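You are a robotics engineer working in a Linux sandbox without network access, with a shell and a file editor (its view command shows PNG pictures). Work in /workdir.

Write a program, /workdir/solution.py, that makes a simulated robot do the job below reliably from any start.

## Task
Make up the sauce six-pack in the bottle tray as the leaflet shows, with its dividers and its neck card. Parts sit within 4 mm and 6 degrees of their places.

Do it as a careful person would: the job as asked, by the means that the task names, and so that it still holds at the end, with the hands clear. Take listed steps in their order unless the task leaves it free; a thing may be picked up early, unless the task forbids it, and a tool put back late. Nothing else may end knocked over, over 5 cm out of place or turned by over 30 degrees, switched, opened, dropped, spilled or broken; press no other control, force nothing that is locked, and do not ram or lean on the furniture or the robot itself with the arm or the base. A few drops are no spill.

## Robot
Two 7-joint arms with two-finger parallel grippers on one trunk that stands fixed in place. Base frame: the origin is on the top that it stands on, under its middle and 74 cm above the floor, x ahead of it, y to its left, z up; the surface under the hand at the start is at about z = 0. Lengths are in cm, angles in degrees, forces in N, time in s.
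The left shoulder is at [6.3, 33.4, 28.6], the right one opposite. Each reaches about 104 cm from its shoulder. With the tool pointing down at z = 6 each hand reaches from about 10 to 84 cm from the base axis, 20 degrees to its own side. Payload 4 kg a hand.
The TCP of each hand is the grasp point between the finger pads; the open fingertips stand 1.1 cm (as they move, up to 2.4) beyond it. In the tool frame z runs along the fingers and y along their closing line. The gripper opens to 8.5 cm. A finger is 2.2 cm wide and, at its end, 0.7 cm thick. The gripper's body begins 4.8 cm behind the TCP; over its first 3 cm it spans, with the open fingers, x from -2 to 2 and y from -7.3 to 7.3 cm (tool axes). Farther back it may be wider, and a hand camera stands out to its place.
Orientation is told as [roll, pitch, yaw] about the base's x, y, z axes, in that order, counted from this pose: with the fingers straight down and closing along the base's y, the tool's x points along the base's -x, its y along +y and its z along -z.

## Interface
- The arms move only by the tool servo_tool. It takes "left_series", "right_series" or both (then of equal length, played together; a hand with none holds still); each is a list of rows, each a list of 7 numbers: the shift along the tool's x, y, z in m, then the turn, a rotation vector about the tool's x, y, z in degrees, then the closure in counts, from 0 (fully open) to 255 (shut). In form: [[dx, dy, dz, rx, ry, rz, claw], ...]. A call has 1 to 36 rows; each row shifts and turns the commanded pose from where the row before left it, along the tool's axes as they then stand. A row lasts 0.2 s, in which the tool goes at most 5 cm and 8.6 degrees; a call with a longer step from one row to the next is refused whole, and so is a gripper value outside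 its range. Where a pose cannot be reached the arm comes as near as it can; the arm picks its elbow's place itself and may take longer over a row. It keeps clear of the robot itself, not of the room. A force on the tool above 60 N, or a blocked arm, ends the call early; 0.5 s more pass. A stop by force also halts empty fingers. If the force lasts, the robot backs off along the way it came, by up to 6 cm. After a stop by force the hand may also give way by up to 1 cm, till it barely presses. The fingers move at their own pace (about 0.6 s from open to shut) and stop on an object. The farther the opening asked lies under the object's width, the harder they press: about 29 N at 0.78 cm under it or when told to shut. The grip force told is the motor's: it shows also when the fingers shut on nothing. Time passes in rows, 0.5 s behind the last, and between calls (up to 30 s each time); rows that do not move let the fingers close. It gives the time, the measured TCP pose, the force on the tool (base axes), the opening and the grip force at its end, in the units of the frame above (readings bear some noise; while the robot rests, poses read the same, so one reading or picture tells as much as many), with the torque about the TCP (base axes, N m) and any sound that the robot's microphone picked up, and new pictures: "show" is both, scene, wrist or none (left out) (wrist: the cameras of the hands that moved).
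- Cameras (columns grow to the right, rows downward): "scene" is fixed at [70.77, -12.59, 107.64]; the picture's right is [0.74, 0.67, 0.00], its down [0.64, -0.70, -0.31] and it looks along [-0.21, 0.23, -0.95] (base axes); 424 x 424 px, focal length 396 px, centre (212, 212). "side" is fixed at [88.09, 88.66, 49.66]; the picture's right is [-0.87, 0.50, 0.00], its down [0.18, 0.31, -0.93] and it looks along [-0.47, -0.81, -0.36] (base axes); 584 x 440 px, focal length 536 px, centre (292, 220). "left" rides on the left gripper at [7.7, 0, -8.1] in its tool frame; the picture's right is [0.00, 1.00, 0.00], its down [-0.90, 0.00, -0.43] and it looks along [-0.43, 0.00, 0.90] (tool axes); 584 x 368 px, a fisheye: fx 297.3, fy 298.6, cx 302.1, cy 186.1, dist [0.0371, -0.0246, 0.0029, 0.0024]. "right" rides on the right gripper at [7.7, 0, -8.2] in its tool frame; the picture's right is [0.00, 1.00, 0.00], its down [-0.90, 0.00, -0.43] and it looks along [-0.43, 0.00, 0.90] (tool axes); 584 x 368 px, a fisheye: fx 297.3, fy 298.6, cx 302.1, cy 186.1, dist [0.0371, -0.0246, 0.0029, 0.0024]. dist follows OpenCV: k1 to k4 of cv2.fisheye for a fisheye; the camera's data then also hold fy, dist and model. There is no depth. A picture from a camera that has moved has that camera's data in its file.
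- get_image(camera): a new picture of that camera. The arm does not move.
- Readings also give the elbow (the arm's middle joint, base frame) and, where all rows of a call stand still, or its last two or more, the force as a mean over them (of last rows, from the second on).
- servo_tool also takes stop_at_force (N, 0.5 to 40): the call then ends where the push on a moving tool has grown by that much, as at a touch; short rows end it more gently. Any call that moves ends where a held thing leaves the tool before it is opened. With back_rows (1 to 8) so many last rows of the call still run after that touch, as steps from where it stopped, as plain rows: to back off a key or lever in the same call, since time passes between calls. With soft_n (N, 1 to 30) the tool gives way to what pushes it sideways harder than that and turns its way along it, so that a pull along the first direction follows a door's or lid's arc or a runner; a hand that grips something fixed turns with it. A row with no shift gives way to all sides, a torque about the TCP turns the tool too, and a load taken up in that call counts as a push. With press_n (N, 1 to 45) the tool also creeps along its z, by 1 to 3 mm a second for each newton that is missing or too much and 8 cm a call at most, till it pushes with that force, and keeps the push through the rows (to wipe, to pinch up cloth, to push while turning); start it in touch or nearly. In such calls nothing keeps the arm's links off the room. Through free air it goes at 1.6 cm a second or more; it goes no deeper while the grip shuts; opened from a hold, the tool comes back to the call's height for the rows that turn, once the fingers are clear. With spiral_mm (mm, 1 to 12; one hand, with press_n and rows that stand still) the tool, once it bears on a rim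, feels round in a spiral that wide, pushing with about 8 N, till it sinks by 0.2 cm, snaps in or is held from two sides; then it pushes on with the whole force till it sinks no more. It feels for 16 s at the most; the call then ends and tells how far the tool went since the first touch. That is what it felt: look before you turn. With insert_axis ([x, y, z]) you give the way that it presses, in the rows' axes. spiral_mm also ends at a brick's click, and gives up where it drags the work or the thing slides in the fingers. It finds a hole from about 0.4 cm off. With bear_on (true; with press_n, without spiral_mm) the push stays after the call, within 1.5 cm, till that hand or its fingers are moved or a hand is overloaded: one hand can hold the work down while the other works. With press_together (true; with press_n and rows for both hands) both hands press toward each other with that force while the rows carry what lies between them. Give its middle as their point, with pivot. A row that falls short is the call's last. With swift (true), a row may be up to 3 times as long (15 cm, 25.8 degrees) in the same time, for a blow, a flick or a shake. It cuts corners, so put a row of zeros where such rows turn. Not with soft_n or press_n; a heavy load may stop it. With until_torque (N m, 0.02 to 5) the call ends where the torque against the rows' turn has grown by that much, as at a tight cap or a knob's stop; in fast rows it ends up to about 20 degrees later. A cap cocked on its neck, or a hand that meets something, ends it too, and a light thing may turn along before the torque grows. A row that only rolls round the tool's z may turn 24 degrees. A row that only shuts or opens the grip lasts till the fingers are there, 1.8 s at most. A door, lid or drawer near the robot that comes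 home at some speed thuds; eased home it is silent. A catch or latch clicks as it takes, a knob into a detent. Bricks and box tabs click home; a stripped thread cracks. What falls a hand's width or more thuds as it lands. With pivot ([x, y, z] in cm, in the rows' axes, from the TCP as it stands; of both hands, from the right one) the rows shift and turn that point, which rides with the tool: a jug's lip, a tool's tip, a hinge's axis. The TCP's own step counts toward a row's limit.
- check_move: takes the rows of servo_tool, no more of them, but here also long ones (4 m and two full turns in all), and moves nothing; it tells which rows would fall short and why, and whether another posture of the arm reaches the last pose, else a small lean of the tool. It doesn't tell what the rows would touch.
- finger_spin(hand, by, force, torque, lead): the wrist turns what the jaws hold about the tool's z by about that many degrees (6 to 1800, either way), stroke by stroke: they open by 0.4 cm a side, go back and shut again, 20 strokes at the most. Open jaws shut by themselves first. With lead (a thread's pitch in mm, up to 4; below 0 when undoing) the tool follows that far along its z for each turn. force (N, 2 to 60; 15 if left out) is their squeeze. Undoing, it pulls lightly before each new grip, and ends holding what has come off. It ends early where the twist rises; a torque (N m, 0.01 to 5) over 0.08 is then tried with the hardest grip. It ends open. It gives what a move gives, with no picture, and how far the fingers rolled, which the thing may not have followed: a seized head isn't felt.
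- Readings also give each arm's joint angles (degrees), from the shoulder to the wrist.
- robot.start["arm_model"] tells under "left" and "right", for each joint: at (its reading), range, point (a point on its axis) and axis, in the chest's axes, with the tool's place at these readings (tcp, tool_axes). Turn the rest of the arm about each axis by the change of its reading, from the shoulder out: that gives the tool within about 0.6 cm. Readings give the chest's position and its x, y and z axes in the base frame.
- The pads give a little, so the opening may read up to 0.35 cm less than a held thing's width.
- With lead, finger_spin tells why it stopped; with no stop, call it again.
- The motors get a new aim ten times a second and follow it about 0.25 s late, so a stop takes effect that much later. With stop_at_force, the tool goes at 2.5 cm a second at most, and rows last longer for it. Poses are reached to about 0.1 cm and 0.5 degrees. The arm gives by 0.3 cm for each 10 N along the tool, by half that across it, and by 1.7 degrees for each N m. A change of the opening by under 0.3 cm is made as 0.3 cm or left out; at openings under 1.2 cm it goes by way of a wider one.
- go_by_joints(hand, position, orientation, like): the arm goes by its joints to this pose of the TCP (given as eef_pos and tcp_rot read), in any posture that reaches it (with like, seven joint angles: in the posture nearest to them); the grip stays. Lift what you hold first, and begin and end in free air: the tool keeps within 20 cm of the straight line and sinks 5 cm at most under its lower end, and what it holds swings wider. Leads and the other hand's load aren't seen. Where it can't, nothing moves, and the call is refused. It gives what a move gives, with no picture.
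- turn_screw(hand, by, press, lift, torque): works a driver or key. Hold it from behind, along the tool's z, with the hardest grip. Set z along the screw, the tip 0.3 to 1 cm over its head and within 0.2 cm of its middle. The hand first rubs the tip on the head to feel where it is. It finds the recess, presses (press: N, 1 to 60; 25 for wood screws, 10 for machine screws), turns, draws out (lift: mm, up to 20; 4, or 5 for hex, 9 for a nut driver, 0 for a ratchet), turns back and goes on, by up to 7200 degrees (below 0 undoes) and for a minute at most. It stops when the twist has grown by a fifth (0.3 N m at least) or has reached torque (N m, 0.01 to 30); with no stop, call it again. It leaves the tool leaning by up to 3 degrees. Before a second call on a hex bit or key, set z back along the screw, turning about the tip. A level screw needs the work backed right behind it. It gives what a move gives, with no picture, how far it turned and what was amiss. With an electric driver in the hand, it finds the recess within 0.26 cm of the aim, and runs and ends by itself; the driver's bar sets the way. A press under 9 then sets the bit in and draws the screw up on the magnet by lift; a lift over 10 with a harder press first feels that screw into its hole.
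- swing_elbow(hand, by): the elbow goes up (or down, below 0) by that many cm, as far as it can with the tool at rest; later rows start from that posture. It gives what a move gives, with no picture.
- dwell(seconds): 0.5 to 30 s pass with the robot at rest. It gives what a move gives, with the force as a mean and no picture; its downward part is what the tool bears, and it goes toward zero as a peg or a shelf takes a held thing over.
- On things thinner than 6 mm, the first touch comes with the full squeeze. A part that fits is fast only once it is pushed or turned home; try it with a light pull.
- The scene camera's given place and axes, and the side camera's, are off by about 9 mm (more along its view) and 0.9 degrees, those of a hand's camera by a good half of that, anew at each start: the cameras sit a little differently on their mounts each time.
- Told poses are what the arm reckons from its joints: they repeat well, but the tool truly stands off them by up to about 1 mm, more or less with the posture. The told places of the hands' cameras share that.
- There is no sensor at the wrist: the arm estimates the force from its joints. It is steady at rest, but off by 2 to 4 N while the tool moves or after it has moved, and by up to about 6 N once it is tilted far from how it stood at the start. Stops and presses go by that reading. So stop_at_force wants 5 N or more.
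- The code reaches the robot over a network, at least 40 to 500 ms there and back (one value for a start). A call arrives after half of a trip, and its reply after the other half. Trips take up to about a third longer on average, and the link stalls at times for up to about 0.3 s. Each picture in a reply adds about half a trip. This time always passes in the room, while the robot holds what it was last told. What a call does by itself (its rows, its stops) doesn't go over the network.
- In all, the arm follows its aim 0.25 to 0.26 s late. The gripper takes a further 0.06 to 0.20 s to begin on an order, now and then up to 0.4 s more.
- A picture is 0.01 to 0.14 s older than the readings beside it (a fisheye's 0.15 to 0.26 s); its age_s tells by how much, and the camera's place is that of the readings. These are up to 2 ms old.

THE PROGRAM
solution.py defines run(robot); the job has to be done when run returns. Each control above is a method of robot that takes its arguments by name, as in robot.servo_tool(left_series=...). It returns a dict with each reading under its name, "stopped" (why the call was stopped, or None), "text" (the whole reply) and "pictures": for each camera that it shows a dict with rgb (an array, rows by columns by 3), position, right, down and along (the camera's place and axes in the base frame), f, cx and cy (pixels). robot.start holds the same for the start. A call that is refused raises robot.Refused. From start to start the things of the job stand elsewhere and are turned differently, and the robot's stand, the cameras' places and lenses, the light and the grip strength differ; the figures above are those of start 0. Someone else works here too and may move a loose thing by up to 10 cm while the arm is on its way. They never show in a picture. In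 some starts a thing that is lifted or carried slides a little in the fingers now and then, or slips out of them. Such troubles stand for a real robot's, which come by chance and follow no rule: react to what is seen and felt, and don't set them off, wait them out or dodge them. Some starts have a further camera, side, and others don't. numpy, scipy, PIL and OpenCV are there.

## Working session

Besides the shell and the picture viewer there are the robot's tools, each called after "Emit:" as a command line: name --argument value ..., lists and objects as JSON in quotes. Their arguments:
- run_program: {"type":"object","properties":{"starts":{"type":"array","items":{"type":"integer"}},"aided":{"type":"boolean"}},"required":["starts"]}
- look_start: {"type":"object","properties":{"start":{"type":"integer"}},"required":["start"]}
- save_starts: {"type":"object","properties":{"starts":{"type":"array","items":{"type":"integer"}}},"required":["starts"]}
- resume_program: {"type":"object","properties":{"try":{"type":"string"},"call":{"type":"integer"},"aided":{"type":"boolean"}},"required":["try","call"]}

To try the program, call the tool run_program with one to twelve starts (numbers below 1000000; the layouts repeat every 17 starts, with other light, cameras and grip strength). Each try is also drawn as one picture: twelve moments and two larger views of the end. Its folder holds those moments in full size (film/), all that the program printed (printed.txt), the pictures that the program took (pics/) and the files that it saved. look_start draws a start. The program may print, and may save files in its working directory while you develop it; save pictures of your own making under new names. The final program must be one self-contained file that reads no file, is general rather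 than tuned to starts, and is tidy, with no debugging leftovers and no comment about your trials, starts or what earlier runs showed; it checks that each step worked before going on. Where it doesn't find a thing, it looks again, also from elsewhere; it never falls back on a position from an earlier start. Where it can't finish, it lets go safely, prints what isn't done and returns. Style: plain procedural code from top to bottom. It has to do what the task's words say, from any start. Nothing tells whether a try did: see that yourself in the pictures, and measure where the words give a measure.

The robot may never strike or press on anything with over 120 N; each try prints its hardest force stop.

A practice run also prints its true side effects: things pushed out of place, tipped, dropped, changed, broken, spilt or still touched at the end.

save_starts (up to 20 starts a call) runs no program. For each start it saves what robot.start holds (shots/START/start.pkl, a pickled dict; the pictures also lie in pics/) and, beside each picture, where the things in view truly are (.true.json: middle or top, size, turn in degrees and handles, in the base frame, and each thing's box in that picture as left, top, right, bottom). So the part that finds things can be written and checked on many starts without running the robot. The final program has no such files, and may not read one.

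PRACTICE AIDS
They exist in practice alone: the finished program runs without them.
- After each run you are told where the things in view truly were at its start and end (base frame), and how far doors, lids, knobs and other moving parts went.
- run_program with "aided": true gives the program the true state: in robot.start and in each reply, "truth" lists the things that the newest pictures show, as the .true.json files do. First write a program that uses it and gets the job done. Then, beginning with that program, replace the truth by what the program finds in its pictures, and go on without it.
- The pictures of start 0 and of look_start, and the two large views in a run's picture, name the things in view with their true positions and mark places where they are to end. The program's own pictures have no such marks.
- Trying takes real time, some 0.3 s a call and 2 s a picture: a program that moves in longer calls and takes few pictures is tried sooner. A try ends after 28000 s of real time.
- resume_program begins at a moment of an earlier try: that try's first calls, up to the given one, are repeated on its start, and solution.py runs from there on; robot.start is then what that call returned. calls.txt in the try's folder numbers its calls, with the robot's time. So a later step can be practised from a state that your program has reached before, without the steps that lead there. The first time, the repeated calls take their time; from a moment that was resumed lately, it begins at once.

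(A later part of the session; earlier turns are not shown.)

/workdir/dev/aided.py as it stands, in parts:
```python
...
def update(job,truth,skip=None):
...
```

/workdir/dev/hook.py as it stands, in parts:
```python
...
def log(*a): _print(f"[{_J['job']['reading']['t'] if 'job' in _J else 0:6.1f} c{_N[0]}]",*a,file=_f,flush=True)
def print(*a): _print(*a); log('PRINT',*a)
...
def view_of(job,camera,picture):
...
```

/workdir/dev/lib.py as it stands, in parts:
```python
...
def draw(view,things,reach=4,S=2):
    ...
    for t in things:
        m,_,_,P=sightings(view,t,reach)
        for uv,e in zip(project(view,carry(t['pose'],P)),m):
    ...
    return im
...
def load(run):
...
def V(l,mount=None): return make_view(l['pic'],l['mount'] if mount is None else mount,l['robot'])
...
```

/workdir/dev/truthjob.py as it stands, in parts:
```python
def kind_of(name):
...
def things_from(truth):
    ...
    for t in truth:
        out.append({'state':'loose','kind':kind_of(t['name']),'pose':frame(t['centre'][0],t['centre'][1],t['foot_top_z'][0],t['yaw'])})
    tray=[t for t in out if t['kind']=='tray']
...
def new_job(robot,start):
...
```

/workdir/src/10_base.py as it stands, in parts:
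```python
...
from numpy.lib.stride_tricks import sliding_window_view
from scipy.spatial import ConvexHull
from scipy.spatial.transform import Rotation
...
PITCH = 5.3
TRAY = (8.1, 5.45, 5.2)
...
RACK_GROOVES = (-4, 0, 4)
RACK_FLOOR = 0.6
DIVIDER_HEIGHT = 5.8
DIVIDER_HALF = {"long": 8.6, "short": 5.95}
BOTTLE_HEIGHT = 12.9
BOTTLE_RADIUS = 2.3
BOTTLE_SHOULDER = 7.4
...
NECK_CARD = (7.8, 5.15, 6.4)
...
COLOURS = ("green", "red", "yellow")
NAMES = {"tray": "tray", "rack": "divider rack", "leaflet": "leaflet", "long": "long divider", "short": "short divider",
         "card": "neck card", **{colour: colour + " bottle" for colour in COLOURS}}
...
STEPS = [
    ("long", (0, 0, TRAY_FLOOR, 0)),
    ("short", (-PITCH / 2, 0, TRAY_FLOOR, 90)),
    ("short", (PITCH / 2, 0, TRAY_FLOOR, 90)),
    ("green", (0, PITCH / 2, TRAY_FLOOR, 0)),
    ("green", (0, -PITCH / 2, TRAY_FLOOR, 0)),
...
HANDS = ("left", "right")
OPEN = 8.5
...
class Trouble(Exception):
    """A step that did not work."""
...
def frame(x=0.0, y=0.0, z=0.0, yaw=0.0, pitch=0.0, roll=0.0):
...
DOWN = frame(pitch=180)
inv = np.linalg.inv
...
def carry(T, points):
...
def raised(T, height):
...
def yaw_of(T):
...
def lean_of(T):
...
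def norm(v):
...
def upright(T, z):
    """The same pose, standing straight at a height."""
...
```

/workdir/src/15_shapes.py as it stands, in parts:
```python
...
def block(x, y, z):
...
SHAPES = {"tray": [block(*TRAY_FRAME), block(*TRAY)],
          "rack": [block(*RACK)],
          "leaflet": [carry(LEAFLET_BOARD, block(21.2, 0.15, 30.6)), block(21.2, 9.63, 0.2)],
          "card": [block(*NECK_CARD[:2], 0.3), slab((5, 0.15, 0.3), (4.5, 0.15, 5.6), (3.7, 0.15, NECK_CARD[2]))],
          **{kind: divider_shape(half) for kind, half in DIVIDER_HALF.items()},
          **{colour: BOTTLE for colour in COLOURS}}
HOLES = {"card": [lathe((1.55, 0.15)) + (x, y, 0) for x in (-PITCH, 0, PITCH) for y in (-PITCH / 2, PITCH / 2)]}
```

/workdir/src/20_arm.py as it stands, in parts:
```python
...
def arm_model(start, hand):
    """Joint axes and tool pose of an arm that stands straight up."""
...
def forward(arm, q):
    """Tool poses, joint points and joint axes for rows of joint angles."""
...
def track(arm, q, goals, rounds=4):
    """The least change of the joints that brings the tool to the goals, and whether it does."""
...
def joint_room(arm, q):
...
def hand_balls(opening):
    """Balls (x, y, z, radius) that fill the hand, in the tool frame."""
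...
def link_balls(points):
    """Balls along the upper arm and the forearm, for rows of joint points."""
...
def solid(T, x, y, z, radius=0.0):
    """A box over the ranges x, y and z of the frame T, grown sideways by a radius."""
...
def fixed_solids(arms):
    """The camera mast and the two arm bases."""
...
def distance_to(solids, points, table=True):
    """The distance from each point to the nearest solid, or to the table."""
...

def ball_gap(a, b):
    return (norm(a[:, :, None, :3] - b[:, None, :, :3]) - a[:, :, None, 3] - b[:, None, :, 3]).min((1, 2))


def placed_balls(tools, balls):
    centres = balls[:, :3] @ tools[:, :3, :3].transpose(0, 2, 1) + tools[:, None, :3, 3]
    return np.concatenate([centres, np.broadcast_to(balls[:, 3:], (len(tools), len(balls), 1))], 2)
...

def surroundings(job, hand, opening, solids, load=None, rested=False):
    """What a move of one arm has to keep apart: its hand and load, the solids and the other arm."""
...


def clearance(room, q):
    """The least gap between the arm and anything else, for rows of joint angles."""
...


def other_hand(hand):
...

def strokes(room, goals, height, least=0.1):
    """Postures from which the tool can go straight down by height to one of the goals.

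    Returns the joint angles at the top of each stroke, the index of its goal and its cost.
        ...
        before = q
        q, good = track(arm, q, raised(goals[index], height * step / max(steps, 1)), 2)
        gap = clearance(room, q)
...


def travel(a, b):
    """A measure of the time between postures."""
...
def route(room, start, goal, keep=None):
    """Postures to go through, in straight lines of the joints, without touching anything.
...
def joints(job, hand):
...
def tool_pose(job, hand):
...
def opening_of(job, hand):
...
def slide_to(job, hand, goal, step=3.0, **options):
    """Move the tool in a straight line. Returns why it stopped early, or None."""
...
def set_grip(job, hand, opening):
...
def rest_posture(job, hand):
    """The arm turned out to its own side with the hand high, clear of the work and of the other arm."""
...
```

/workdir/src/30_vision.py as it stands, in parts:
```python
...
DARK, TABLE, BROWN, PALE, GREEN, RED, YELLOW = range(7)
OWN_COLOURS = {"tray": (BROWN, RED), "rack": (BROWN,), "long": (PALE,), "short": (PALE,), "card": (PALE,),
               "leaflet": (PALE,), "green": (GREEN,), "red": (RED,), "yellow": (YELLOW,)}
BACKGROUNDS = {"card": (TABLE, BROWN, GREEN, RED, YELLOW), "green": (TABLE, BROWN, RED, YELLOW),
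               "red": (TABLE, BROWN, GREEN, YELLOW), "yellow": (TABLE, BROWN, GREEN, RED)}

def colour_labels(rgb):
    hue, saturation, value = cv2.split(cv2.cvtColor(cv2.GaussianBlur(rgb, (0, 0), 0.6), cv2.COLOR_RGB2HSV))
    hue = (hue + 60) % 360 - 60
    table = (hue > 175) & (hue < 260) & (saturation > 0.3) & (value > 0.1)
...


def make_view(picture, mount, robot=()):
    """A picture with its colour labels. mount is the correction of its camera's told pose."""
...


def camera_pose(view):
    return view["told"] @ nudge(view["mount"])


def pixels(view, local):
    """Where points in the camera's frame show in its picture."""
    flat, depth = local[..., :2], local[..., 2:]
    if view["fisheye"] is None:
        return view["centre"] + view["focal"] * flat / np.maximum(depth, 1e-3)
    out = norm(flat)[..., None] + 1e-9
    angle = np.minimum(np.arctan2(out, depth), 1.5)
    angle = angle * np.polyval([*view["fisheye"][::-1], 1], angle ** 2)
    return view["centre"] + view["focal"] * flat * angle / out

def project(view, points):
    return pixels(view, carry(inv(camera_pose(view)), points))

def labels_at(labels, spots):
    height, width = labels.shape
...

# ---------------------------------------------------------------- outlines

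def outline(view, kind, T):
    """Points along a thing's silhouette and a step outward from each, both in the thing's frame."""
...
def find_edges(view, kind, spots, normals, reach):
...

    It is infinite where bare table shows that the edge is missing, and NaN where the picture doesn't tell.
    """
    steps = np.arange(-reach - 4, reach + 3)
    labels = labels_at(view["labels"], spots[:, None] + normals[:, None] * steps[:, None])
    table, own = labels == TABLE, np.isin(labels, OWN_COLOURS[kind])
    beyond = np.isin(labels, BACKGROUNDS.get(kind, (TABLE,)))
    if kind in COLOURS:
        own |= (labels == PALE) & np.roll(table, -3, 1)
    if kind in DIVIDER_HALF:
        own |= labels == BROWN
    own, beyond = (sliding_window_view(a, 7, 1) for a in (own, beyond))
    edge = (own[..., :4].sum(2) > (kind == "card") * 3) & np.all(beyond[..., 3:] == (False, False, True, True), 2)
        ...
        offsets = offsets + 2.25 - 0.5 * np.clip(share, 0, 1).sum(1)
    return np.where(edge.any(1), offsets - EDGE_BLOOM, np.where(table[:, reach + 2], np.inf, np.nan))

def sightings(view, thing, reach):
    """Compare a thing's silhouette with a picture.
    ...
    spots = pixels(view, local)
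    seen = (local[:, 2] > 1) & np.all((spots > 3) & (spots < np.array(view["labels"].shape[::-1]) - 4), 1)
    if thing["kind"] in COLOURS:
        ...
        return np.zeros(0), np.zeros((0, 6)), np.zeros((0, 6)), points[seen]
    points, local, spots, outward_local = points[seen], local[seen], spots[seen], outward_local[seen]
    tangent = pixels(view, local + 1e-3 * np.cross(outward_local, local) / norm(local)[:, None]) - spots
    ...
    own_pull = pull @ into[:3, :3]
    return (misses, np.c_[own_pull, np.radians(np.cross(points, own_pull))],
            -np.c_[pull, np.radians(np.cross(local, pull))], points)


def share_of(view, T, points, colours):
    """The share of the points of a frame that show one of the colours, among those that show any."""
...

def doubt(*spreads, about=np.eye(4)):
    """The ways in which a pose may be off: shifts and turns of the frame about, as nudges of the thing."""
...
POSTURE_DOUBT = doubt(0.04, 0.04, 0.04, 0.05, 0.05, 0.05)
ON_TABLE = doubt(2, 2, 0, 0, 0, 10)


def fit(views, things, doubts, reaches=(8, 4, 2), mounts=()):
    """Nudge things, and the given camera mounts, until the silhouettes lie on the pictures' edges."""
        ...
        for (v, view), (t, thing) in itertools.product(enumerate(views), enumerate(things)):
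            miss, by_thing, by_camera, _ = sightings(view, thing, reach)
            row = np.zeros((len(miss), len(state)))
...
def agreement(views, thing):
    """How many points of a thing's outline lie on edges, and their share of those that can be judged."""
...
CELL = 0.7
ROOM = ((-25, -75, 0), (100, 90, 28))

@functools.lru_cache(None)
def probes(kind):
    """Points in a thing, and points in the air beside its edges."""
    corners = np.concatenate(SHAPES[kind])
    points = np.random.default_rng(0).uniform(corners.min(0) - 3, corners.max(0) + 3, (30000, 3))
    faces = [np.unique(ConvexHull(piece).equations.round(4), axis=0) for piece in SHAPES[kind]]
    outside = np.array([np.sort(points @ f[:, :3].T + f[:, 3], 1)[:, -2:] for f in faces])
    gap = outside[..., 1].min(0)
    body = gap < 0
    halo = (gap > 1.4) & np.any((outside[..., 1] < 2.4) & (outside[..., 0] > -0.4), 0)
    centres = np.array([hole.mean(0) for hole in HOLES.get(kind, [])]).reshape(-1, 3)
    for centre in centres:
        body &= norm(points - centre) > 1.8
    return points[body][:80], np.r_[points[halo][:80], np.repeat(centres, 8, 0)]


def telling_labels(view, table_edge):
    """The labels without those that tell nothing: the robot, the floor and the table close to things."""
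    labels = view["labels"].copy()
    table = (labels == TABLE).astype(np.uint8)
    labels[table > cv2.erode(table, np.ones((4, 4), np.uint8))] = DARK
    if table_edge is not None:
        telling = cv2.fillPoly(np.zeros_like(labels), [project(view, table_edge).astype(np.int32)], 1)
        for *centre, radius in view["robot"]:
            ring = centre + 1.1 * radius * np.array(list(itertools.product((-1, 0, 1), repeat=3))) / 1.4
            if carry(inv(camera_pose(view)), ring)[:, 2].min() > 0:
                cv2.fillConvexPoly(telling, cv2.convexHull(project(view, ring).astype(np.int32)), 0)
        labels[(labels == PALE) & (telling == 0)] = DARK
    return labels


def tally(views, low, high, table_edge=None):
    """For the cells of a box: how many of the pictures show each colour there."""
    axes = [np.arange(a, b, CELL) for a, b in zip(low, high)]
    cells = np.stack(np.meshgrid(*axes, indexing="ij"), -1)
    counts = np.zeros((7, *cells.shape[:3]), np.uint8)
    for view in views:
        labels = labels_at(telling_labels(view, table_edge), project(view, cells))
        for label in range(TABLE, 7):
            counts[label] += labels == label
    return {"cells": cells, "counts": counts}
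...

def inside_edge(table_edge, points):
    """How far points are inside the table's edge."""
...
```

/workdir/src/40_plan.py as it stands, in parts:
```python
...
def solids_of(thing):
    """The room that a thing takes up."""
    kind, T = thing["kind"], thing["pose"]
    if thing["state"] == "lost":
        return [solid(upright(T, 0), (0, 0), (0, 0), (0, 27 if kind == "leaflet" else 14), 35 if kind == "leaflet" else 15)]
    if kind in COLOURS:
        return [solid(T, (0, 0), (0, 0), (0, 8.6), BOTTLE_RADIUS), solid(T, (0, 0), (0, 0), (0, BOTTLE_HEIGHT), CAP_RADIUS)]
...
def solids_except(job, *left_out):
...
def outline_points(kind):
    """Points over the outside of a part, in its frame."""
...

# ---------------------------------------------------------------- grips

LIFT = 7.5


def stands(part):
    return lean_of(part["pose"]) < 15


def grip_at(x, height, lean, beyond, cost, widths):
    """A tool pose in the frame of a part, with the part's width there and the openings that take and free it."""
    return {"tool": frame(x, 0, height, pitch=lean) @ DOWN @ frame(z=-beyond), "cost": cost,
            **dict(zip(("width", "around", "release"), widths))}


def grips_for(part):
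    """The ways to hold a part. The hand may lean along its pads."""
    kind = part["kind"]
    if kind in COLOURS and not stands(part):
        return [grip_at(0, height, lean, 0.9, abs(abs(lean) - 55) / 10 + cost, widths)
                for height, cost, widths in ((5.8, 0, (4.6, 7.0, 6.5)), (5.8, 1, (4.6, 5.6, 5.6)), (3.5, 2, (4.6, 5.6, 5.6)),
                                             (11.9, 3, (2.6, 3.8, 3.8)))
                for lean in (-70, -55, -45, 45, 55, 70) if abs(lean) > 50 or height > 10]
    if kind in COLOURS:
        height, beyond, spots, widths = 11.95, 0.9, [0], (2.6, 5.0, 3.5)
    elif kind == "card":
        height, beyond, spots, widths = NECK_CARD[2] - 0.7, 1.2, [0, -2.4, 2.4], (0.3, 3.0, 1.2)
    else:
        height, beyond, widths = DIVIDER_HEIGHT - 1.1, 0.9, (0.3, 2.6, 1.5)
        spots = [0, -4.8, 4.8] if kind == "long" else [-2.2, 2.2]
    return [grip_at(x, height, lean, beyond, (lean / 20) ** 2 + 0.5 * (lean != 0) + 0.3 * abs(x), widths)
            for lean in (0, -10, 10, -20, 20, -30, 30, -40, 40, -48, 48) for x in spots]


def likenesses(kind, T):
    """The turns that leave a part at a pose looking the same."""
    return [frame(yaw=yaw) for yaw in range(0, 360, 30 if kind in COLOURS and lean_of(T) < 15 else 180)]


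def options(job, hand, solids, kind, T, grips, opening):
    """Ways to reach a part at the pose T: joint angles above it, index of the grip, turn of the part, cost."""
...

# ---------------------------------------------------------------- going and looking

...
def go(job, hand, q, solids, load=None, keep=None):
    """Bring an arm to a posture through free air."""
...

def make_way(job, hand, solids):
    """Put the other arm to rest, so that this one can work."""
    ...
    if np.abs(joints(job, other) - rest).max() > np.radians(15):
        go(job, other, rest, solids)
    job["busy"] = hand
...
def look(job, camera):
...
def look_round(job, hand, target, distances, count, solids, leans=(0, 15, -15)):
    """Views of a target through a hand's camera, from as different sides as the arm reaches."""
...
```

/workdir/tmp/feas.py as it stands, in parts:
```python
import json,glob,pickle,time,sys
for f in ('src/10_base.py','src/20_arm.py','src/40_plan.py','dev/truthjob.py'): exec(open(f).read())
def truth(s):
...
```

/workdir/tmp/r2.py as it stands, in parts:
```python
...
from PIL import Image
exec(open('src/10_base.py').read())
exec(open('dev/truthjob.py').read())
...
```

View /workdir/tmp/m.png

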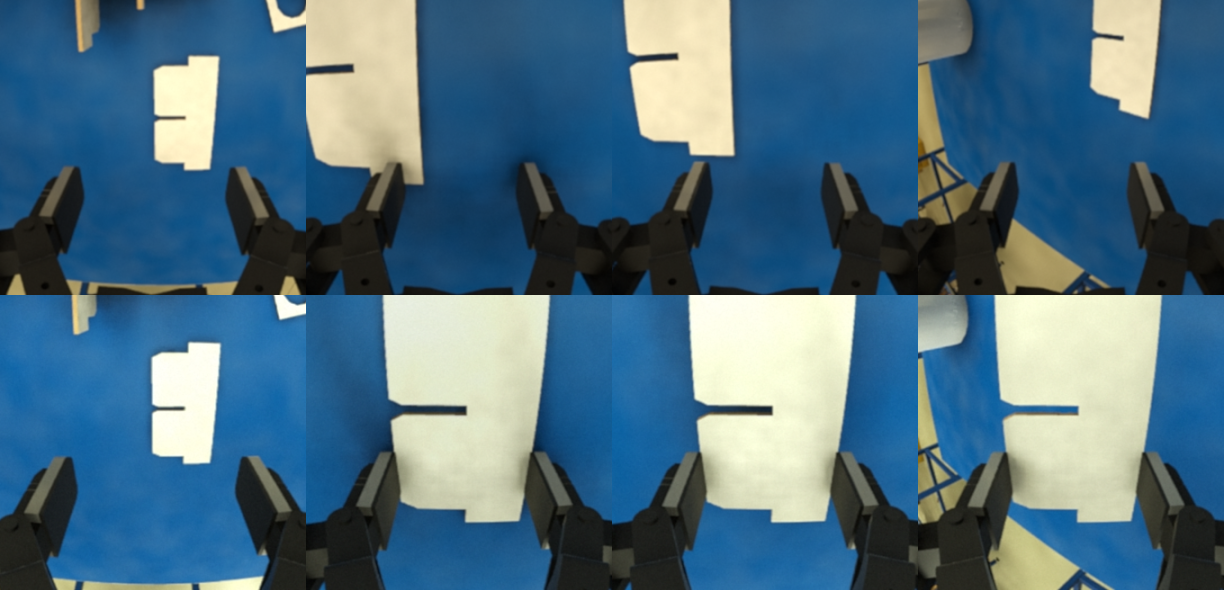

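```bash
cd /workdir && cp -r src tmp/src_v1
python - <<'EOF'
p='src/15_shapes.py';s=open(p).read()
s+='''HOLE_CENTRES = np.array([hole.mean(0) for hole in HOLES["card"]])
TRAY_WALLS = ([block(TRAY[0], 0.15, TRAY[2]) + (0, s * (TRAY[1] - 0.15), 0) for s in (-1, 1)]
              + [block(0.15, *TRAY[1:]) + (s * (TRAY[0] - 0.15), 0, 0) for s in (-1, 1)])


@functools.lru_cache(None)
def faces_of(kind):
    """The convex pieces of a thing, each with the planes of its faces."""
    pieces = [SHAPES[kind][0], *TRAY_WALLS] if kind == "tray" else SHAPES[kind]
    return [(piece, np.unique(ConvexHull(piece).equations.round(4), axis=0)) for piece in pieces]


def middle_of(kind):
    corners = np.concatenate(SHAPES[kind])
    return (corners.min(0) + corners.max(0)) / 2


def centre_of(thing):
    return carry(thing["pose"], middle_of(thing["kind"]))
'''
open(p,'w').write(s)

p='src/30_vision.py';s=open(p).read()
a=s.index('BACKGROUNDS = ');b=s.index('\n\ndef colour_labels')
s=s[:a]+'''OTHER_COLOURS = {"tray": (), "rack": (), "long": (BROWN,), "short": (BROWN,), "card": (BROWN,), "leaflet": (),
                 "green": (PALE,), "red": (PALE,), "yellow": (PALE, BROWN)}
'''+s[b:]
a=s.index('def make_view');b=s.index('def camera_pose')
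s=s[:a]+'''def make_view(picture, mount, robot):
    """A picture with its colour labels. mount corrects its camera's told pose; robot are balls round the arms."""
    told = np.eye(4)
    told[:3, :3] = Rotation.from_matrix(np.array([picture[k] for k in ("right", "down", "along")]).T).as_matrix()
    told[:3, 3] = picture["position"]
    rgb = np.asarray(picture["rgb"], np.float32) / 255
    labels = colour_labels(rgb)
    view = {"told": told, "mount": mount, "robot": robot, "rgb": rgb, "labels": labels, "layers": {},
            "plain": labels == TABLE, "depth": np.full(labels.shape, np.inf, np.float32),
            "focal": np.array([picture["f"], picture.get("fy", picture["f"])]),
            "centre": np.array([picture["cx"], picture["cy"]]),
            "fisheye": picture["dist"] if picture.get("model") == "fisheye" else None}
    flat = (np.moveaxis(np.indices(labels.shape)[::-1], 0, -1) - view["centre"]) / view["focal"]
    out = norm(flat)[..., None] + 1e-9
    angles = np.linspace(0, 1.5, 300)
    angle = np.interp(out, lens(view, angles), angles)
    view["rays"] = np.concatenate([flat / out * np.sin(angle), np.cos(angle)], -1).astype(np.float32)
    return view


def lens(view, angle):
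    """How far from the picture's centre, in focal lengths, a ray at an angle to its axis shows."""
    if view["fisheye"] is None:
        return np.tan(angle)
    return angle * np.polyval([*view["fisheye"][::-1], 1], angle ** 2)


'''+s[b:]
a=s.index('def pixels');b=s.index('def project')
s=s[:a]+'''def pixels(view, local):
    """Where points in the camera's frame show in its picture."""
    flat, depth = local[..., :2], local[..., 2:]
    out = norm(flat)[..., None] + 1e-9
    return view["centre"] + view["focal"] * flat / out * lens(view, np.minimum(np.arctan2(out, depth), 1.5))


'''+s[b:]
a=s.index('def labels_at');b=s.index('# ---------------------------------------------------------------- outlines')
s=s[:a]+'''def sample(image, spots):
    """The values of an image at spots, and zero outside it."""
    height, width = image.shape
    u, v = np.moveaxis(np.rint(np.clip(spots, -1, 1e4)).astype(int), -1, 0)
    inside = (u >= 0) & (u < width) & (v >= 0) & (v < height)
    return np.where(inside, image[v * inside, u * inside], image.dtype.type(0))


def grown(mask, size):
    return cv2.dilate(mask.astype(np.uint8), np.ones((size, size), np.uint8)) > 0


# ---------------------------------------------------------------- what the known things explain

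def depth_of(view, thing):
    """The distance from the camera to a thing at each pixel, infinite beside it."""
    eye = (inv(thing["pose"]) @ camera_pose(view)).astype(np.float32)
    key = thing["kind"], eye.tobytes()
    if key not in view["layers"]:
        origin, rays = eye[:3, 3], view["rays"].reshape(-1, 3)
        depth = np.full(len(rays), np.inf, np.float32)
        for corners, faces in faces_of(thing["kind"]):
            toward = ((corners.mean(0) - origin) @ eye[:3, :3]).astype(np.float32)
            near = np.flatnonzero(toward @ toward - (rays @ toward) ** 2 < norm(corners - corners.mean(0)).max() ** 2)
            slope = rays[near] @ (faces[:, :3] @ eye[:3, :3]).T + 1e-9
            reach = -(faces[:, :3] @ origin + faces[:, 3]) / slope
            enter, leave = np.where(slope < 0, reach, 0).max(1), np.where(slope > 0, reach, np.inf).min(1)
            if thing["kind"] in HOLES:
                hits = origin + enter[:, None] * (rays[near] @ eye[:3, :3].T)
                leave[norm(hits[:, None] - HOLE_CENTRES).min(1) < 1.55] = 0
            depth[near] = np.minimum(depth[near], np.where(enter < leave, enter, np.inf))
        view["layers"][key] = depth.reshape(view["labels"].shape).astype(np.float16)
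    return view["layers"][key]


def in_scene(view, things, table_edge):
    """A view that knows the depth of some things, and which of its pixels are plainly theirs or the table's."""
    labels = view["labels"].copy()
    table = labels == TABLE
    depth, shown = np.full(labels.shape, np.inf, np.float32), np.zeros_like(labels)
    for thing in things:
        layer = depth_of(view, thing).astype(np.float32)
        shown[layer < depth] = sum(1 << c for c in (OWN_COLOURS[thing["kind"]][0], *OTHER_COLOURS[thing["kind"]]))
        depth = np.minimum(depth, layer)
    telling = cv2.fillPoly(np.zeros_like(labels), [project(view, table_edge).astype(np.int32)], 1)
    for *centre, radius in view["robot"]:
        ring = centre + 0.8 * radius * np.array(list(itertools.product((-1, 0, 1), repeat=3)))
        if carry(inv(camera_pose(view)), ring)[:, 2].min() > 0:
            cv2.fillConvexPoly(telling, cv2.convexHull(project(view, ring).astype(np.int32)), 0)
    plain = table.copy()
    for label in range(BROWN, YELLOW + 1):
        plain |= (labels == label) & grown(shown >> label & 1, 5)
    mute = (labels == PALE) & (telling == 0)
    return {**view, "depth": np.where(table, np.inf, depth), "plain": plain & ~mute, "mute": mute | (labels == DARK)}


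def clues(view):
    """The labels of the pixels that known things explain and of those they don't, without fringes and specks."""
    strange = ~view["plain"] & ~view["mute"]
    solidly = grown(~grown(~strange, 3), 3)
    return view["labels"] * (view["plain"] & ~grown(solidly | view["mute"], 4)), view["labels"] * solidly


def evidence(views, thing):
    """The areas of a thing, in square cm over all views, that show its colours and that show what is behind it."""
    kind = thing["kind"]
    harmless = (DARK, *OWN_COLOURS[kind], *(OTHER_COLOURS[kind] if kind in COLOURS else ()))
    support = against = 0.0
    for view in views:
        plain, strange = clues(view)
        depth = depth_of(view, thing).astype(np.float32)
        front = depth < view["depth"]
        areas = (depth[front] / view["focal"][0]) ** 2
        support += areas[np.isin(strange[front], OWN_COLOURS[kind])].sum()
        against += areas[~np.isin(plain[front], harmless)].sum()
    return float(support), float(against)


'''+s[b:]
s=s.replace('''    It is infinite where bare table shows that the edge is missing, and NaN where the picture doesn't tell.
    """
    steps = np.arange(-reach - 4, reach + 3)
    labels = labels_at(view["labels"], spots[:, None] + normals[:, None] * steps[:, None])
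    table, own = labels == TABLE, np.isin(labels, OWN_COLOURS[kind])
    beyond = np.isin(labels, BACKGROUNDS.get(kind, (TABLE,)))
    if kind in COLOURS:
        own |= (labels == PALE) & np.roll(table, -3, 1)
    if kind in DIVIDER_HALF:
        own |= labels == BROWN
''','''    It is infinite where the background shows that the edge is missing, and NaN where the picture doesn't tell.
    """
    steps = np.arange(-reach - 4, reach + 3)
    lines = spots[:, None] + normals[:, None] * steps[:, None]
    labels = sample(view["labels"], lines)
    own = np.isin(labels, OWN_COLOURS[kind])
    beyond = sample(view["plain"], lines) & ~own
    missing = beyond[:, reach + 2]
    if kind in COLOURS:
        own |= (labels == PALE) & np.roll(labels == TABLE, -3, 1)
    if kind in DIVIDER_HALF:
        own |= (labels == BROWN) & ~beyond
''')
s=s.replace("np.where(table[:, reach + 2], np.inf, np.nan)","np.where(missing, np.inf, np.nan)")
a=s.index('    seen = (local[:, 2] > 1)');b=s.index('    points, local, spots, outward_local =')
s=s[:a]+'''    seen = (local[:, 2] > 1) & (norm(local) < sample(view["depth"], spots) + 0.5)
    if thing["kind"] in COLOURS:
        seen &= points[:, 2] > BOTTLE_SHOULDER  # The glass below mirrors what is around it.
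    if not seen.any():
        return np.zeros(0), np.zeros((0, 6)), np.zeros((0, 6))
'''+s[b:]
s=s.replace('''    return (misses, np.c_[own_pull, np.radians(np.cross(points, own_pull))],
            -np.c_[pull, np.radians(np.cross(local, pull))], points)''','''    return (misses, np.c_[own_pull, np.radians(np.cross(points, own_pull))],
            -np.c_[pull, np.radians(np.cross(local, pull))])''')
s=s.replace("miss, by_thing, by_camera, _ = sightings","miss, by_thing, by_camera = sightings")
a=s.index('def share_of');b=s.index('def doubt')
s=s[:a]+s[b:]
a=s.index('@functools.lru_cache(None)\ndef probes');b=s.index('def inside_edge')
s=s[:a]+'''@functools.lru_cache(None)
def probes(kind):
    """Points in a thing and points in the air beside its edges, from its middle."""
    corners = np.concatenate(SHAPES[kind])
    points = np.random.default_rng(0).uniform(corners.min(0) - 3, corners.max(0) + 3, (30000, 3))
    faces = [np.unique(ConvexHull(piece).equations.round(4), axis=0) for piece in SHAPES[kind]]
    outside = np.array([np.sort(points @ f[:, :3].T + f[:, 3], 1)[:, -2:] for f in faces])
    gap = outside[..., 1].min(0)
    body = gap < 0
    halo = points[(gap > 1.4) & np.any((outside[..., 1] < 2.4) & (outside[..., 0] > -0.4), 0)][:80]
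    if kind in HOLES:
        body &= norm(points[:, None] - HOLE_CENTRES).min(1) > 1.8
        halo = np.r_[halo, np.repeat(HOLE_CENTRES, 8, 0)]
    return points[body][:80] - middle_of(kind), halo - middle_of(kind)


def tally(views, low, high, cell=CELL):
    """For the cells of a box: in how many pictures each colour shows there, explained and unexplained."""
    cells = np.stack(np.meshgrid(*[np.arange(a, b, cell) for a, b in zip(low, high)], indexing="ij"), -1)
    counts = np.zeros((2, YELLOW + 1, *cells.shape[:3]), np.uint8)
    for view in views:
        local = carry(inv(camera_pose(view)), cells)
        spots = pixels(view, local)
        in_sight = norm(local) < sample(view["depth"], spots) + cell
        for count, labels in zip(counts, clues(view)):
            labels = sample(labels, spots) * in_sight
            for label in range(TABLE, YELLOW + 1):
                count[label] += labels == label
    return {"cells": cells, "cell": cell, "plain": counts[0], "strange": counts[1]}


def hopes(space, kind):
    """For each cell: how much it looks filled by a thing of a kind, and how much it looks empty."""
    own = list(OWN_COLOURS[kind])
    through = space["plain"].sum(0, np.float32) - space["plain"][own].sum(0)
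    seen = through + space["strange"].sum(0) + 0.5
    return (space["strange"][own].sum(0) - 2 * through) / seen, np.minimum((2.5 * through + 0.25) / seen, 1)


def mean_over(space, values, middles, attitudes, points):
    """The mean of the cells' values under the points of a thing, for rows of its middles and attitudes."""
    spots = middles[:, None] + points @ np.swapaxes(attitudes, -1, -2) - space["cells"][0, 0, 0]
    i, j, k = np.moveaxis(np.clip(np.rint(spots / space["cell"]).astype(int), 0, np.array(values.shape) - 1), -1, 0)
    above = spots[..., 2] > -0.7
    return np.sum(values[i, j, k] * above, 1) / np.maximum(above.sum(1), 1)


def distinct(kind, found, count):
    """The best of some (score, middle, attitude), no two at one spot, as scores and poses."""
    best = []
    for score, middle, attitude in sorted(found, key=lambda entry: -entry[0]):
        if len(best) < count and all(norm(middle - carry(pose, middle_of(kind))) > 4 for _, pose in best):
            pose = frame(*(middle - attitude @ middle_of(kind)))
            pose[:3, :3] = attitude
            best.append((float(score), pose))
    return best


def search(space, kind, rests, count, allowed=True):
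    """Where a thing best explains the colours seen, in one of some resting poses shifted over the table."""
    filled, empty = hopes(space, kind)
    body, halo = probes(kind)
    found = []
    for rest in rests:
        attitude, height = rest[:3, :3], carry(rest, middle_of(kind))[2]
        pivot = attitude @ body[np.argmin(norm(body))]
        layer = int((height + pivot[2]) / space["cell"] + 0.5)
        middles = space["cells"][:, :, layer][(filled[:, :, layer] > 0.1) & allowed] - pivot
        middles[:, 2] = height
        middles = middles[np.argsort(-mean_over(space, filled, middles, attitude, body[:12]))[:1500]]
        scores = mean_over(space, filled, middles, attitude, body) * mean_over(space, empty, middles, attitude, halo)
        found += [(scores[i], middles[i], attitude) for i in np.argsort(-scores)[:200 * (count - 1) + 1]]
    return distinct(kind, found, count)


def search_freely(space, kind, seed):
    """The same for any pose: a swarm of guesses closes in on the best one."""
    filled, empty = hopes(space, kind)
    body, halo = probes(kind)
    random = np.random.default_rng(seed)
    likely = space["cells"][cv2.blur(filled, (3, 3)) > 0.4]
    if not len(likely):
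        return []
    middles, attitudes = random.choice(likely, 8000), Rotation.random(8000, seed).as_matrix()
    for spread in np.geomspace(1.5, 0.12, 14):
        sunk = np.minimum((middles[:, 2:] + attitudes[:, 2] @ body.T).min(1), 0)
        scores = sunk + mean_over(space, filled, middles, attitudes, body)
        scores = np.maximum(scores, 0) * mean_over(space, empty, middles, attitudes, halo)
        best = np.argsort(-scores)[:60]
        found = [(scores[best[0]], middles[best[0]], attitudes[best[0]])]
        steps = random.normal(0, spread, (1200, 6)) * (np.arange(1200) % 20 > 0)[:, None]
        middles = np.repeat(middles[best], 20, 0) + steps[:, :3]
        attitudes = Rotation.from_rotvec(0.2 * steps[:, 3:]).as_matrix() @ np.repeat(attitudes[best], 20, 0)
    return distinct(kind, found, 1)


def table_edge_in(views):
    """Points round the edge of the table."""
    spots = np.stack(np.meshgrid(*[np.arange(a, b, CELL) for a, b in zip(ROOM[0], (*ROOM[1][:2], CELL))]), -1)[:, :, 0]
    labels = np.array([sample(view["labels"], project(view, spots)) for view in views])
    bare = grown(~grown((labels == TABLE).sum(0) <= 0.4 * (labels != DARK).sum(0), 9), 9)
    if not bare.any():
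        raise Trouble("the table is not to be seen")
    corners = cv2.convexHull(spots[bare][:, :2].astype(np.float32))[:, 0]
    edge = np.concatenate([np.linspace(a, b, int(norm(b - a) / 3) + 1, endpoint=False)
                           for a, b in zip(corners, np.roll(corners, -1, 0))])
    return np.c_[edge, np.zeros(len(edge))]


'''+s[b:]
s=s.replace("cv2.blur(filled, (3, 3)) > 0.4","uniform_filter(filled, 3) > 0.3")
open(p,'w').write(s)
p='src/10_base.py';s=open(p).read()
s=s.replace("from scipy.spatial import ConvexHull","from scipy.ndimage import uniform_filter\nfrom scipy.spatial import ConvexHull")
open(p,'w').write(s)
EOF
cat > tmp/a.py <<'EOF'
exec(open('dev/lib.py').read())
import collections
S=collections.defaultdict(list)
t0=time.time();nv=0
for r in ('009_start3','009_start4','009_start17','008_start9'):
    L=load(r);vs=[V(l) for l in L[:11]];edge=table_edge_in(vs);del vs
    for n,l in enumerate(L):
        if not l['tag'].endswith('approach') and not l['tag'].endswith('do_step'): continue
        th=l['things']
        if any(t['state']=='lost' for t in th): continue
        v=V(l);nv+=1
        for t in th:
            s,a=evidence([in_scene(v,[o for o in th if o is not t],edge)],t)
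            if s+a>3: S[t['kind'],t['state'],l['cam']=='scene'].append((a/(s+a),s,a,r,n))
print((time.time()-t0)/nv)
for k in sorted(S):
    x=sorted(S[k],reverse=True);print(k,len(x),'median',round(x[len(x)//2][0],2),[(round(e[0],2),round(e[1]),round(e[2]),e[3][9:],e[4]) for e in x[:3]])
EOF
python tmp/a.py
```

```text
0.18453675508499146
('card', 'loose', False) 78 median 0.0 [(0.22, 17, 5, '9', 58), (0.18, 26, 6, '17', 62), (0.16, 20, 4, '3', 70)]
('card', 'loose', True) 41 median 0.0 [(0.0, 131, 0, '17', 32), (0.0, 131, 0, '17', 27), (0.0, 131, 0, '17', 22)]
('green', 'loose', False) 32 median 0.02 [(0.18, 15, 3, '17', 31), (0.17, 15, 3, '4', 31), (0.1, 15, 2, '4', 35)]
('green', 'loose', True) 34 median 0.01 [(0.09, 14, 1, '3', 22), (0.09, 14, 1, '3', 17), (0.08, 14, 1, '3', 27)]
('green', 'placed', False) 65 median 0.0 [(0.1, 3, 0, '3', 43), (0.09, 6, 1, '4', 55), (0.07, 11, 1, '9', 54)]
('green', 'placed', True) 45 median 0.0 [(0.15, 13, 2, '17', 60), (0.09, 3, 0, '17', 52), (0.05, 15, 1, '17', 56)]
('leaflet', 'loose', False) 86 median 0.0 [(0.06, 39, 3, '3', 49), (0.05, 13, 1, '3', 51), (0.04, 78, 3, '9', 55)]
('leaflet', 'loose', True) 42 median 0.0 [(0.0, 392, 0, '3', 32), (0.0, 1027, 0, '3', 56), (0.0, 1030, 0, '3', 64)]
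('long', 'loose', False) 11 median 0.07 [(0.98, 0, 4, '4', 16), (0.39, 2, 1, '17', 16), (0.33, 2, 1, '9', 16)]
('long', 'loose', True) 1 median 0.0 [(0.0, 10, 0, '4', 17)]
('long', 'placed', False) 31 median 0.09 [(0.74, 1, 3, '17', 54), (0.73, 1, 3, '17', 46), (0.69, 2, 4, '3', 54)]
('long', 'placed', True) 34 median 0.31 [(1.0, 0, 5, '4', 56), (1.0, 0, 5, '9', 56), (1.0, 0, 4, '4', 52)]
('rack', 'loose', False) 71 median 0.0 [(0.13, 39, 6, '4', 18), (0.11, 37, 5, '4', 23), (0.05, 25, 1, '17', 59)]
('rack', 'loose', True) 38 median 0.0 [(0.29, 8, 3, '4', 17), (0.13, 5, 1, '17', 17), (0.09, 27, 3, '4', 22)]
('red', 'loose', False) 69 median 0.0 [(0.12, 15, 2, '17', 50), (0.11, 17, 2, '9', 42), (0.1, 14, 2, '3', 54)]
('red', 'loose', True) 54 median 0.0 [(0.0, 23, 0, '4', 40), (0.0, 25, 0, '4', 17), (0.0, 25, 0, '4', 22)]
('red', 'placed', False) 38 median 0.03 [(0.15, 14, 2, '17', 54), (0.14, 11, 2, '4', 54), (0.11, 14, 2, '3', 66)]
('red', 'placed', True) 26 median 0.04 [(0.14, 14, 2, '4', 56), (0.09, 16, 2, '4', 48), (0.08, 14, 1, '3', 68)]
('short', 'loose', False) 44 median 0.06 [(0.59, 1, 2, '9', 26), (0.39, 3, 2, '4', 18), (0.26, 12, 4, '3', 25)]
('short', 'loose', True) 8 median 0.0 [(0.0, 23, 0, '4', 17), (0.0, 22, 0, '17', 17), (0.0, 14, 0, '4', 22)]
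('short', 'placed', False) 40 median 0.08 [(1.0, 0, 4, '9', 38), (0.98, 0, 4, '17', 54), (0.96, 0, 3, '17', 50)]
('short', 'placed', True) 39 median 1.0 [(1.0, 0, 5, '3', 27), (1.0, 0, 5, '3', 50), (1.0, 0, 5, '3', 52)]
('tray', 'loose', False) 83 median 0.01 [(0.37, 13, 8, '17', 62), (0.26, 22, 8, '4', 58), (0.1, 15, 2, '3', 39)]
('tray', 'loose', True) 42 median 0.02 [(0.07, 70, 5, '4', 56), (0.06, 35, 2, '4', 48), (0.05, 74, 4, '9', 56)]
('yellow', 'loose', False) 79 median 0.0 [(0.04, 12, 1, '4', 51), (0.04, 23, 1, '4', 25), (0.03, 10, 0, '3', 31)]
('yellow', 'loose', True) 68 median 0.0 [(0.0, 21, 0, '3', 17), (0.0, 21, 0, '3', 40), (0.0, 21, 0, '3', 64)]
('yellow', 'placed', False) 18 median 0.0 [(0.02, 16, 0, '3', 66), (0.01, 18, 0, '9', 55), (0.0, 6, 0, '4', 58)]
('yellow', 'placed', True) 12 median 0.0 [(0.01, 15, 0, '17', 56), (0.01, 16, 0, '17', 60), (0.01, 16, 0, '4', 56)]
```

```bash
cd /workdir && python - <<'EOF'
p='src/30_vision.py';s=open(p).read()
a=s.index('        front = depth < view["depth"]');b=s.index('    return float(support)')
s=s[:a]+'''        front = depth < view["depth"]
        size = np.where(front, depth, 0) / view["focal"][0]
        inner = cv2.distanceTransform(front.astype(np.uint8), cv2.DIST_L2, 3) * size > 0.35
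        support += np.sum(size[np.isin(strange, OWN_COLOURS[kind])] ** 2)
        against += np.sum(size[inner & ~np.isin(plain, harmless)] ** 2)
'''+s[b:]
s=s.replace('''        plain, strange = clues(view)
''','''        plain, strange = view["clues"]
''').replace("zip(counts, clues(view))",'zip(counts, view["clues"])')
a=s.index('    mute = (labels == PALE)');b=s.index('def evidence')
s=s[:a]+'''    mute = (labels == DARK) | ((labels == PALE) & (telling == 0))
    plain &= ~mute
    strange = grown(~grown(plain | mute, 3), 3)
    clues = labels * (plain & ~grown(strange | mute, 4)), labels * strange
    return {**view, "depth": np.where(table, np.inf, depth), "plain": plain, "clues": clues}


'''+s[b:]
s=s.replace('''    """A view that knows the depth of some things, and which of its pixels are plainly theirs or the table's."""
    labels = view["labels"].copy()''','''    """A view that knows the depth of some things, and which of its pixels are plainly theirs or the table's.

    Its clues are the labels of the explained and of the unexplained pixels, without fringes, robot and floor.
    """
    labels = view["labels"]''')
s=s.replace('''ON_TABLE = doubt(2, 2, 0, 0, 0, 10)
''','')
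open(p,'w').write(s)

p='src/20_arm.py';s=open(p).read()
a=s.index('def surroundings');b=s.index('def clearance')
s=s[:a]+'''def surroundings(job, hand, opening, solids, load=None, other=None):
    """What a move of one arm has to keep apart: its hand and load, the solids and the other arm.

    other is the posture of the other arm, if that is not its present one.
    """
    q = joints(job, other_hand(hand)) if other is None else other
    tool, points, _ = forward(job["arms"][other_hand(hand)], q[None])
    balls = hand_balls(opening)
    if load is not None:
        balls = np.r_[balls, np.c_[load, np.full(len(load), 0.2)]]
    return {"arm": job["arms"][hand], "balls": balls, "solids": solids + job["fixed"],
            "other": np.r_[link_balls(points)[0], placed_balls(tool, hand_balls(OPEN))[0]]}


'''+s[b:]
s=s.replace('''def ball_gap(a, b):
    return (norm(a[:, :, None, :3] - b[:, None, :, :3]) - a[:, :, None, 3] - b[:, None, :, 3]).min((1, 2))
''','''def ball_gap(a, b):
    """The least gap between two sets of balls, for rows of them."""
    squares = norm(a[..., :, None, :3]) ** 2 + norm(b[..., None, :, :3]) ** 2
    apart = np.sqrt(np.abs(squares - 2 * a[..., :3] @ np.swapaxes(b[..., :3], -1, -2)))
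    return (apart - a[..., :, None, 3] - b[..., None, :, 3]).min((1, 2))
''')
s=s.replace('''def strokes(room, goals, height, least=0.1):
    """Postures from which the tool can go straight down by height to one of the goals.
''','''def backed(tools, distance):
    """Tool poses moved out of their grips: upward where the fingers close sideways, else back along them."""
    tools = np.array(tools)
    tools[..., :3, 3] += distance * np.where(np.abs(tools[..., 2, 1:2]) < 0.1, (0, 0, 1), -tools[..., :3, 2])
    return tools


def strokes(room, goals, height, least=0.1):
    """Postures from which the tool can go in a straight line of some length into one of the goals.
''')
s=s.replace("raised(goals[index], height * step / max(steps, 1))","backed(goals[index], height * step / max(steps, 1))")
open(p,'w').write(s)

p='src/40_plan.py';s=open(p).read()
s=s.replace('''    if thing["state"] == "lost":
        return [solid(upright(T, 0), (0, 0), (0, 0), (0, 27 if kind == "leaflet" else 14), 35 if kind == "leaflet" else 15)]
''','''    if thing["lost"]:
        height, radius = (27, 35) if kind == "leaflet" else (14, 15)
        return [solid(upright(T, 0), (0, 0), (0, 0), (0, height), radius)]
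''')
a=s.index('# ---------------------------------------------------------------- grips');b=s.index('# ---------------------------------------------------------------- going and looking')
s=s[:a]+'''# ---------------------------------------------------------------- grips

LIFT = 7.5
LEANS = (0, -10, 10, -20, 20, -30, 30, -40, 40, -48, 48)


def stands(part):
    return lean_of(part["pose"]) < 12


def grip_at(spot, lean, widths, cost, beyond=0.9, roll=0):
    """A tool pose in the frame of a part, with the part's width there and the openings that take and free it."""
    return {"tool": frame(*spot, roll=roll) @ frame(pitch=lean) @ DOWN @ frame(z=-beyond), "cost": cost,
            **dict(zip(("width", "around", "release"), widths))}


@functools.lru_cache(None)
def usual_grips(kind):
    """The grips from above by which a part goes into the tray. The hand may lean along its pads."""
    if kind in COLOURS:
        return [grip_at((0, 0, 11.95), lean, (2.6, 5.0, 3.5), 0) for lean in LEANS]
    if kind == "card":
        return [grip_at((x, 0, NECK_CARD[2] - 0.7), lean, (0.3, 3.0, 1.2), 0.3 * abs(x), 1.2)
                for lean in LEANS for x in (0, -2.4, 2.4)]
    return [grip_at((x, 0, DIVIDER_HEIGHT - 1.1), lean, (0.3, 2.6, 1.5), 0.3 * abs(x))
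            for lean in LEANS for x in ((0, -4.8, 4.8) if kind == "long" else (-2.2, 2.2))]


@functools.lru_cache(None)
def rescue_grips(kind):
    """The grips for a part that has fallen over."""
    plate, sides = (0.3, 2.0, 2.0), (-1, 1)
    if kind in COLOURS:
        holds = [(5.8, (4.6, 7.0, 6.5), 0), (5.8, (4.6, 5.4, 5.4), 2), (2.5, (4.6, 5.6, 5.6), 3),
                 (12.0, (2.6, 3.4, 3.4), 8)]
        grips = [grip_at((0, 0, height), s * lean, widths, cost)
                 for height, widths, cost in holds for lean in (25, 45, 55, 70, 90, 115) for s in sides]
    elif kind == "card":
        grips = [grip_at((x, -s * (NECK_CARD[1] - 0.2), 0.15), lean, plate, 1, 0.9, 90 * s)
                 for x in (-PITCH / 2, PITCH / 2) for s in sides for lean in (0, -30, 30)]
    else:
        body = DIVIDER_HALF[kind] - 0.9
        grips = [grip_at((x, 0, DIVIDER_HEIGHT / 2), 0, (DIVIDER_HEIGHT, around, around), cost, beyond, 90 * s)
                 for x in (0, 1.6 - body, body - 1.6) for s in sides
                 for around, beyond, cost in ((7.4, 0.9, 2), (7.2, 1.75, 3), (6.4, 1.75, 5))]
        grips += [grip_at((s * (body - 0.6), 0, z), s * lean, plate, 1)
                  for s in sides for z, lean in ((4.4, 65), (4.4, 90), (1.6, 90), (1.6, 125))]
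        grips += [grip_at((x, 0, 0.8), lean, plate, 1) for x in (2 - body, body - 2) for lean in (150, 180, 210)]
    own = solids_of({"kind": kind, "pose": frame(), "lost": False})
    balls = [placed_balls(grip["tool"][None], hand_balls(grip["around"]))[0] for grip in grips]
    return [grip for grip, b in zip(grips, balls) if np.all(distance_to(own, b[:, :3], table=False) > b[:, 3])]


def grips_for(part):
    kind = part["kind"]
    if stands(part):
        return usual_grips(kind)
    return rescue_grips(kind) + (usual_grips(kind) if kind not in COLOURS or lean_of(part["pose"]) < 45 else [])


def likenesses(kind, T):
    """The turns that leave a part at a pose looking the same. A fallen bottle's first one has y level."""
    if kind not in COLOURS:
        return [frame(), frame(yaw=180)]
    first, step = (0, 30) if lean_of(T) < 1 else (np.degrees(np.arctan2(T[2, 1], T[2, 0])), 15)
    return [frame(yaw=first + yaw) for yaw in range(0, 360, step)]


def options(job, hand, part, T, grips, opening, height=LIFT, other=None):
    """Ways to reach a part at the pose T, each with the joint angles from which the hand goes in."""
    other = rest_posture(job, other_hand(hand)) if other is None else other
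    found = []
    for width in sorted({grip[opening] for grip in grips}):
        pairs = [(grip, turn) for turn in likenesses(part["kind"], T) for grip in grips if grip[opening] == width]
        goals = np.array([T @ turn @ grip["tool"] for grip, turn in pairs])
        tilt = 180 - lean_of(goals)
        awkward = (tilt / 28) ** 2 + 0.25 * (tilt > 3) + 4 * np.abs(goals[:, 2, 1])
        q, index, cost = strokes(surroundings(job, hand, width, solids_except(job, part), other=other), goals, height)
        found += [{"hand": hand, "q": angles, "grip": pairs[i][0], "turn": pairs[i][1], "cost": c + awkward[i]}
                  for angles, i, c in zip(q, index, cost)]
    return found


def grips_in(ways):
    return list({id(way["grip"]): way["grip"] for way in ways}.values())


def pairings(job, part, place, takes, puts):
    """Transfers made of a way to take a part and a way to put it with the same grip, best first."""
    plans = []
    for grip in grips_in(puts):
        firsts, seconds = ([way for way in ways if way["grip"] is grip] for ways in (takes, puts))
        if not firsts:
            continue
        hand = firsts[0]["hand"]
        q, r = (np.array([way["q"] for way in ways]) for ways in (firsts, seconds))
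        cost = np.add.outer(*[[way["cost"] for way in ways] for ways in (firsts, seconds)]) + grip["cost"]
        cost += 0.15 * travel(joints(job, hand), q)[:, None] + 0.4 * travel(q[:, None], r) + (hand != job["busy"])
        for i in np.argsort(cost.min(1))[:3]:
            plans.append({"part": part, "hand": hand, "grip": grip, "place": place, "cost": cost[i].min(),
                          "take": firsts[i], "put": seconds[cost[i].argmin()], "onward": None})
    return sorted(plans, key=lambda plan: plan["cost"])


def burden(plan):
    """The points of a held part in the tool frame, and the direction there that has to stay upright."""
    into = inv(plan["grip"]["tool"])
    level = stands(plan["part"]) and lean_of(plan["place"]) < 1
    return {"load": carry(into, outline_points(plan["part"]["kind"])), "keep": into[:3, 2] if level else None}


def first_passable(job, plans):
    """The best of some plans that has a free way from its part to its place."""
    for plan in sorted(plans, key=lambda plan: plan["cost"])[:6]:
        hand, held = plan["hand"], burden(plan)
        room = surroundings(job, hand, plan["grip"]["width"], solids_except(job, plan["part"]), held["load"],
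                            rest_posture(job, other_hand(hand)))
        if route(room, plan["take"]["q"], plan["put"]["q"], held["keep"]):
            return plan
    return None


def ways_to_take(job, part):
    return {hand: options(job, hand, part, part["pose"], grips_for(part), "around") for hand in HANDS}


def plan_direct(job, part, takes, place):
    """A transfer by one arm."""
    plans = []
    for hand in HANDS:
        puts = options(job, hand, part, place, grips_in(takes[hand]), "release")
        plans += pairings(job, part, place, takes[hand], puts)
    return first_passable(job, plans)


def plan_handover(job, part, takes, place):
    """A transfer in which one hand holds a fallen part out, so that the other can take it by its top."""
    spots = np.array(list(itertools.product((40, 30, 50, 60), (0, -15, 15, -30, 30), (13, 20, 30, 40))), float)
    spots = spots[distance_to(solids_except(job, part), spots, table=False) > 10]
    spots = spots[np.argsort(norm((spots - (40, 0, 0)) * (1, 1, 1.5)))]
    puts = {hand: options(job, hand, part, place, usual_grips(part["kind"]), "release") for hand in HANDS}
    givers = [hand for hand in HANDS if takes[hand] and puts[other_hand(hand)]]
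    for spot, yaw, giver in itertools.product(spots[:30], (0, 40, -40), givers):
        taker = other_hand(giver)
        pose = frame(*spot, yaw, roll=45 if giver == "left" else -45)
        held = {**part, "pose": pose}
        plans = pairings(job, part, pose, takes[giver], options(job, giver, part, pose, grips_in(takes[giver]), "around", 0))
        for plan in plans[:8:2]:
            catches = options(job, taker, part, pose, grips_in(puts[taker]), "around", other=plan["put"]["q"])
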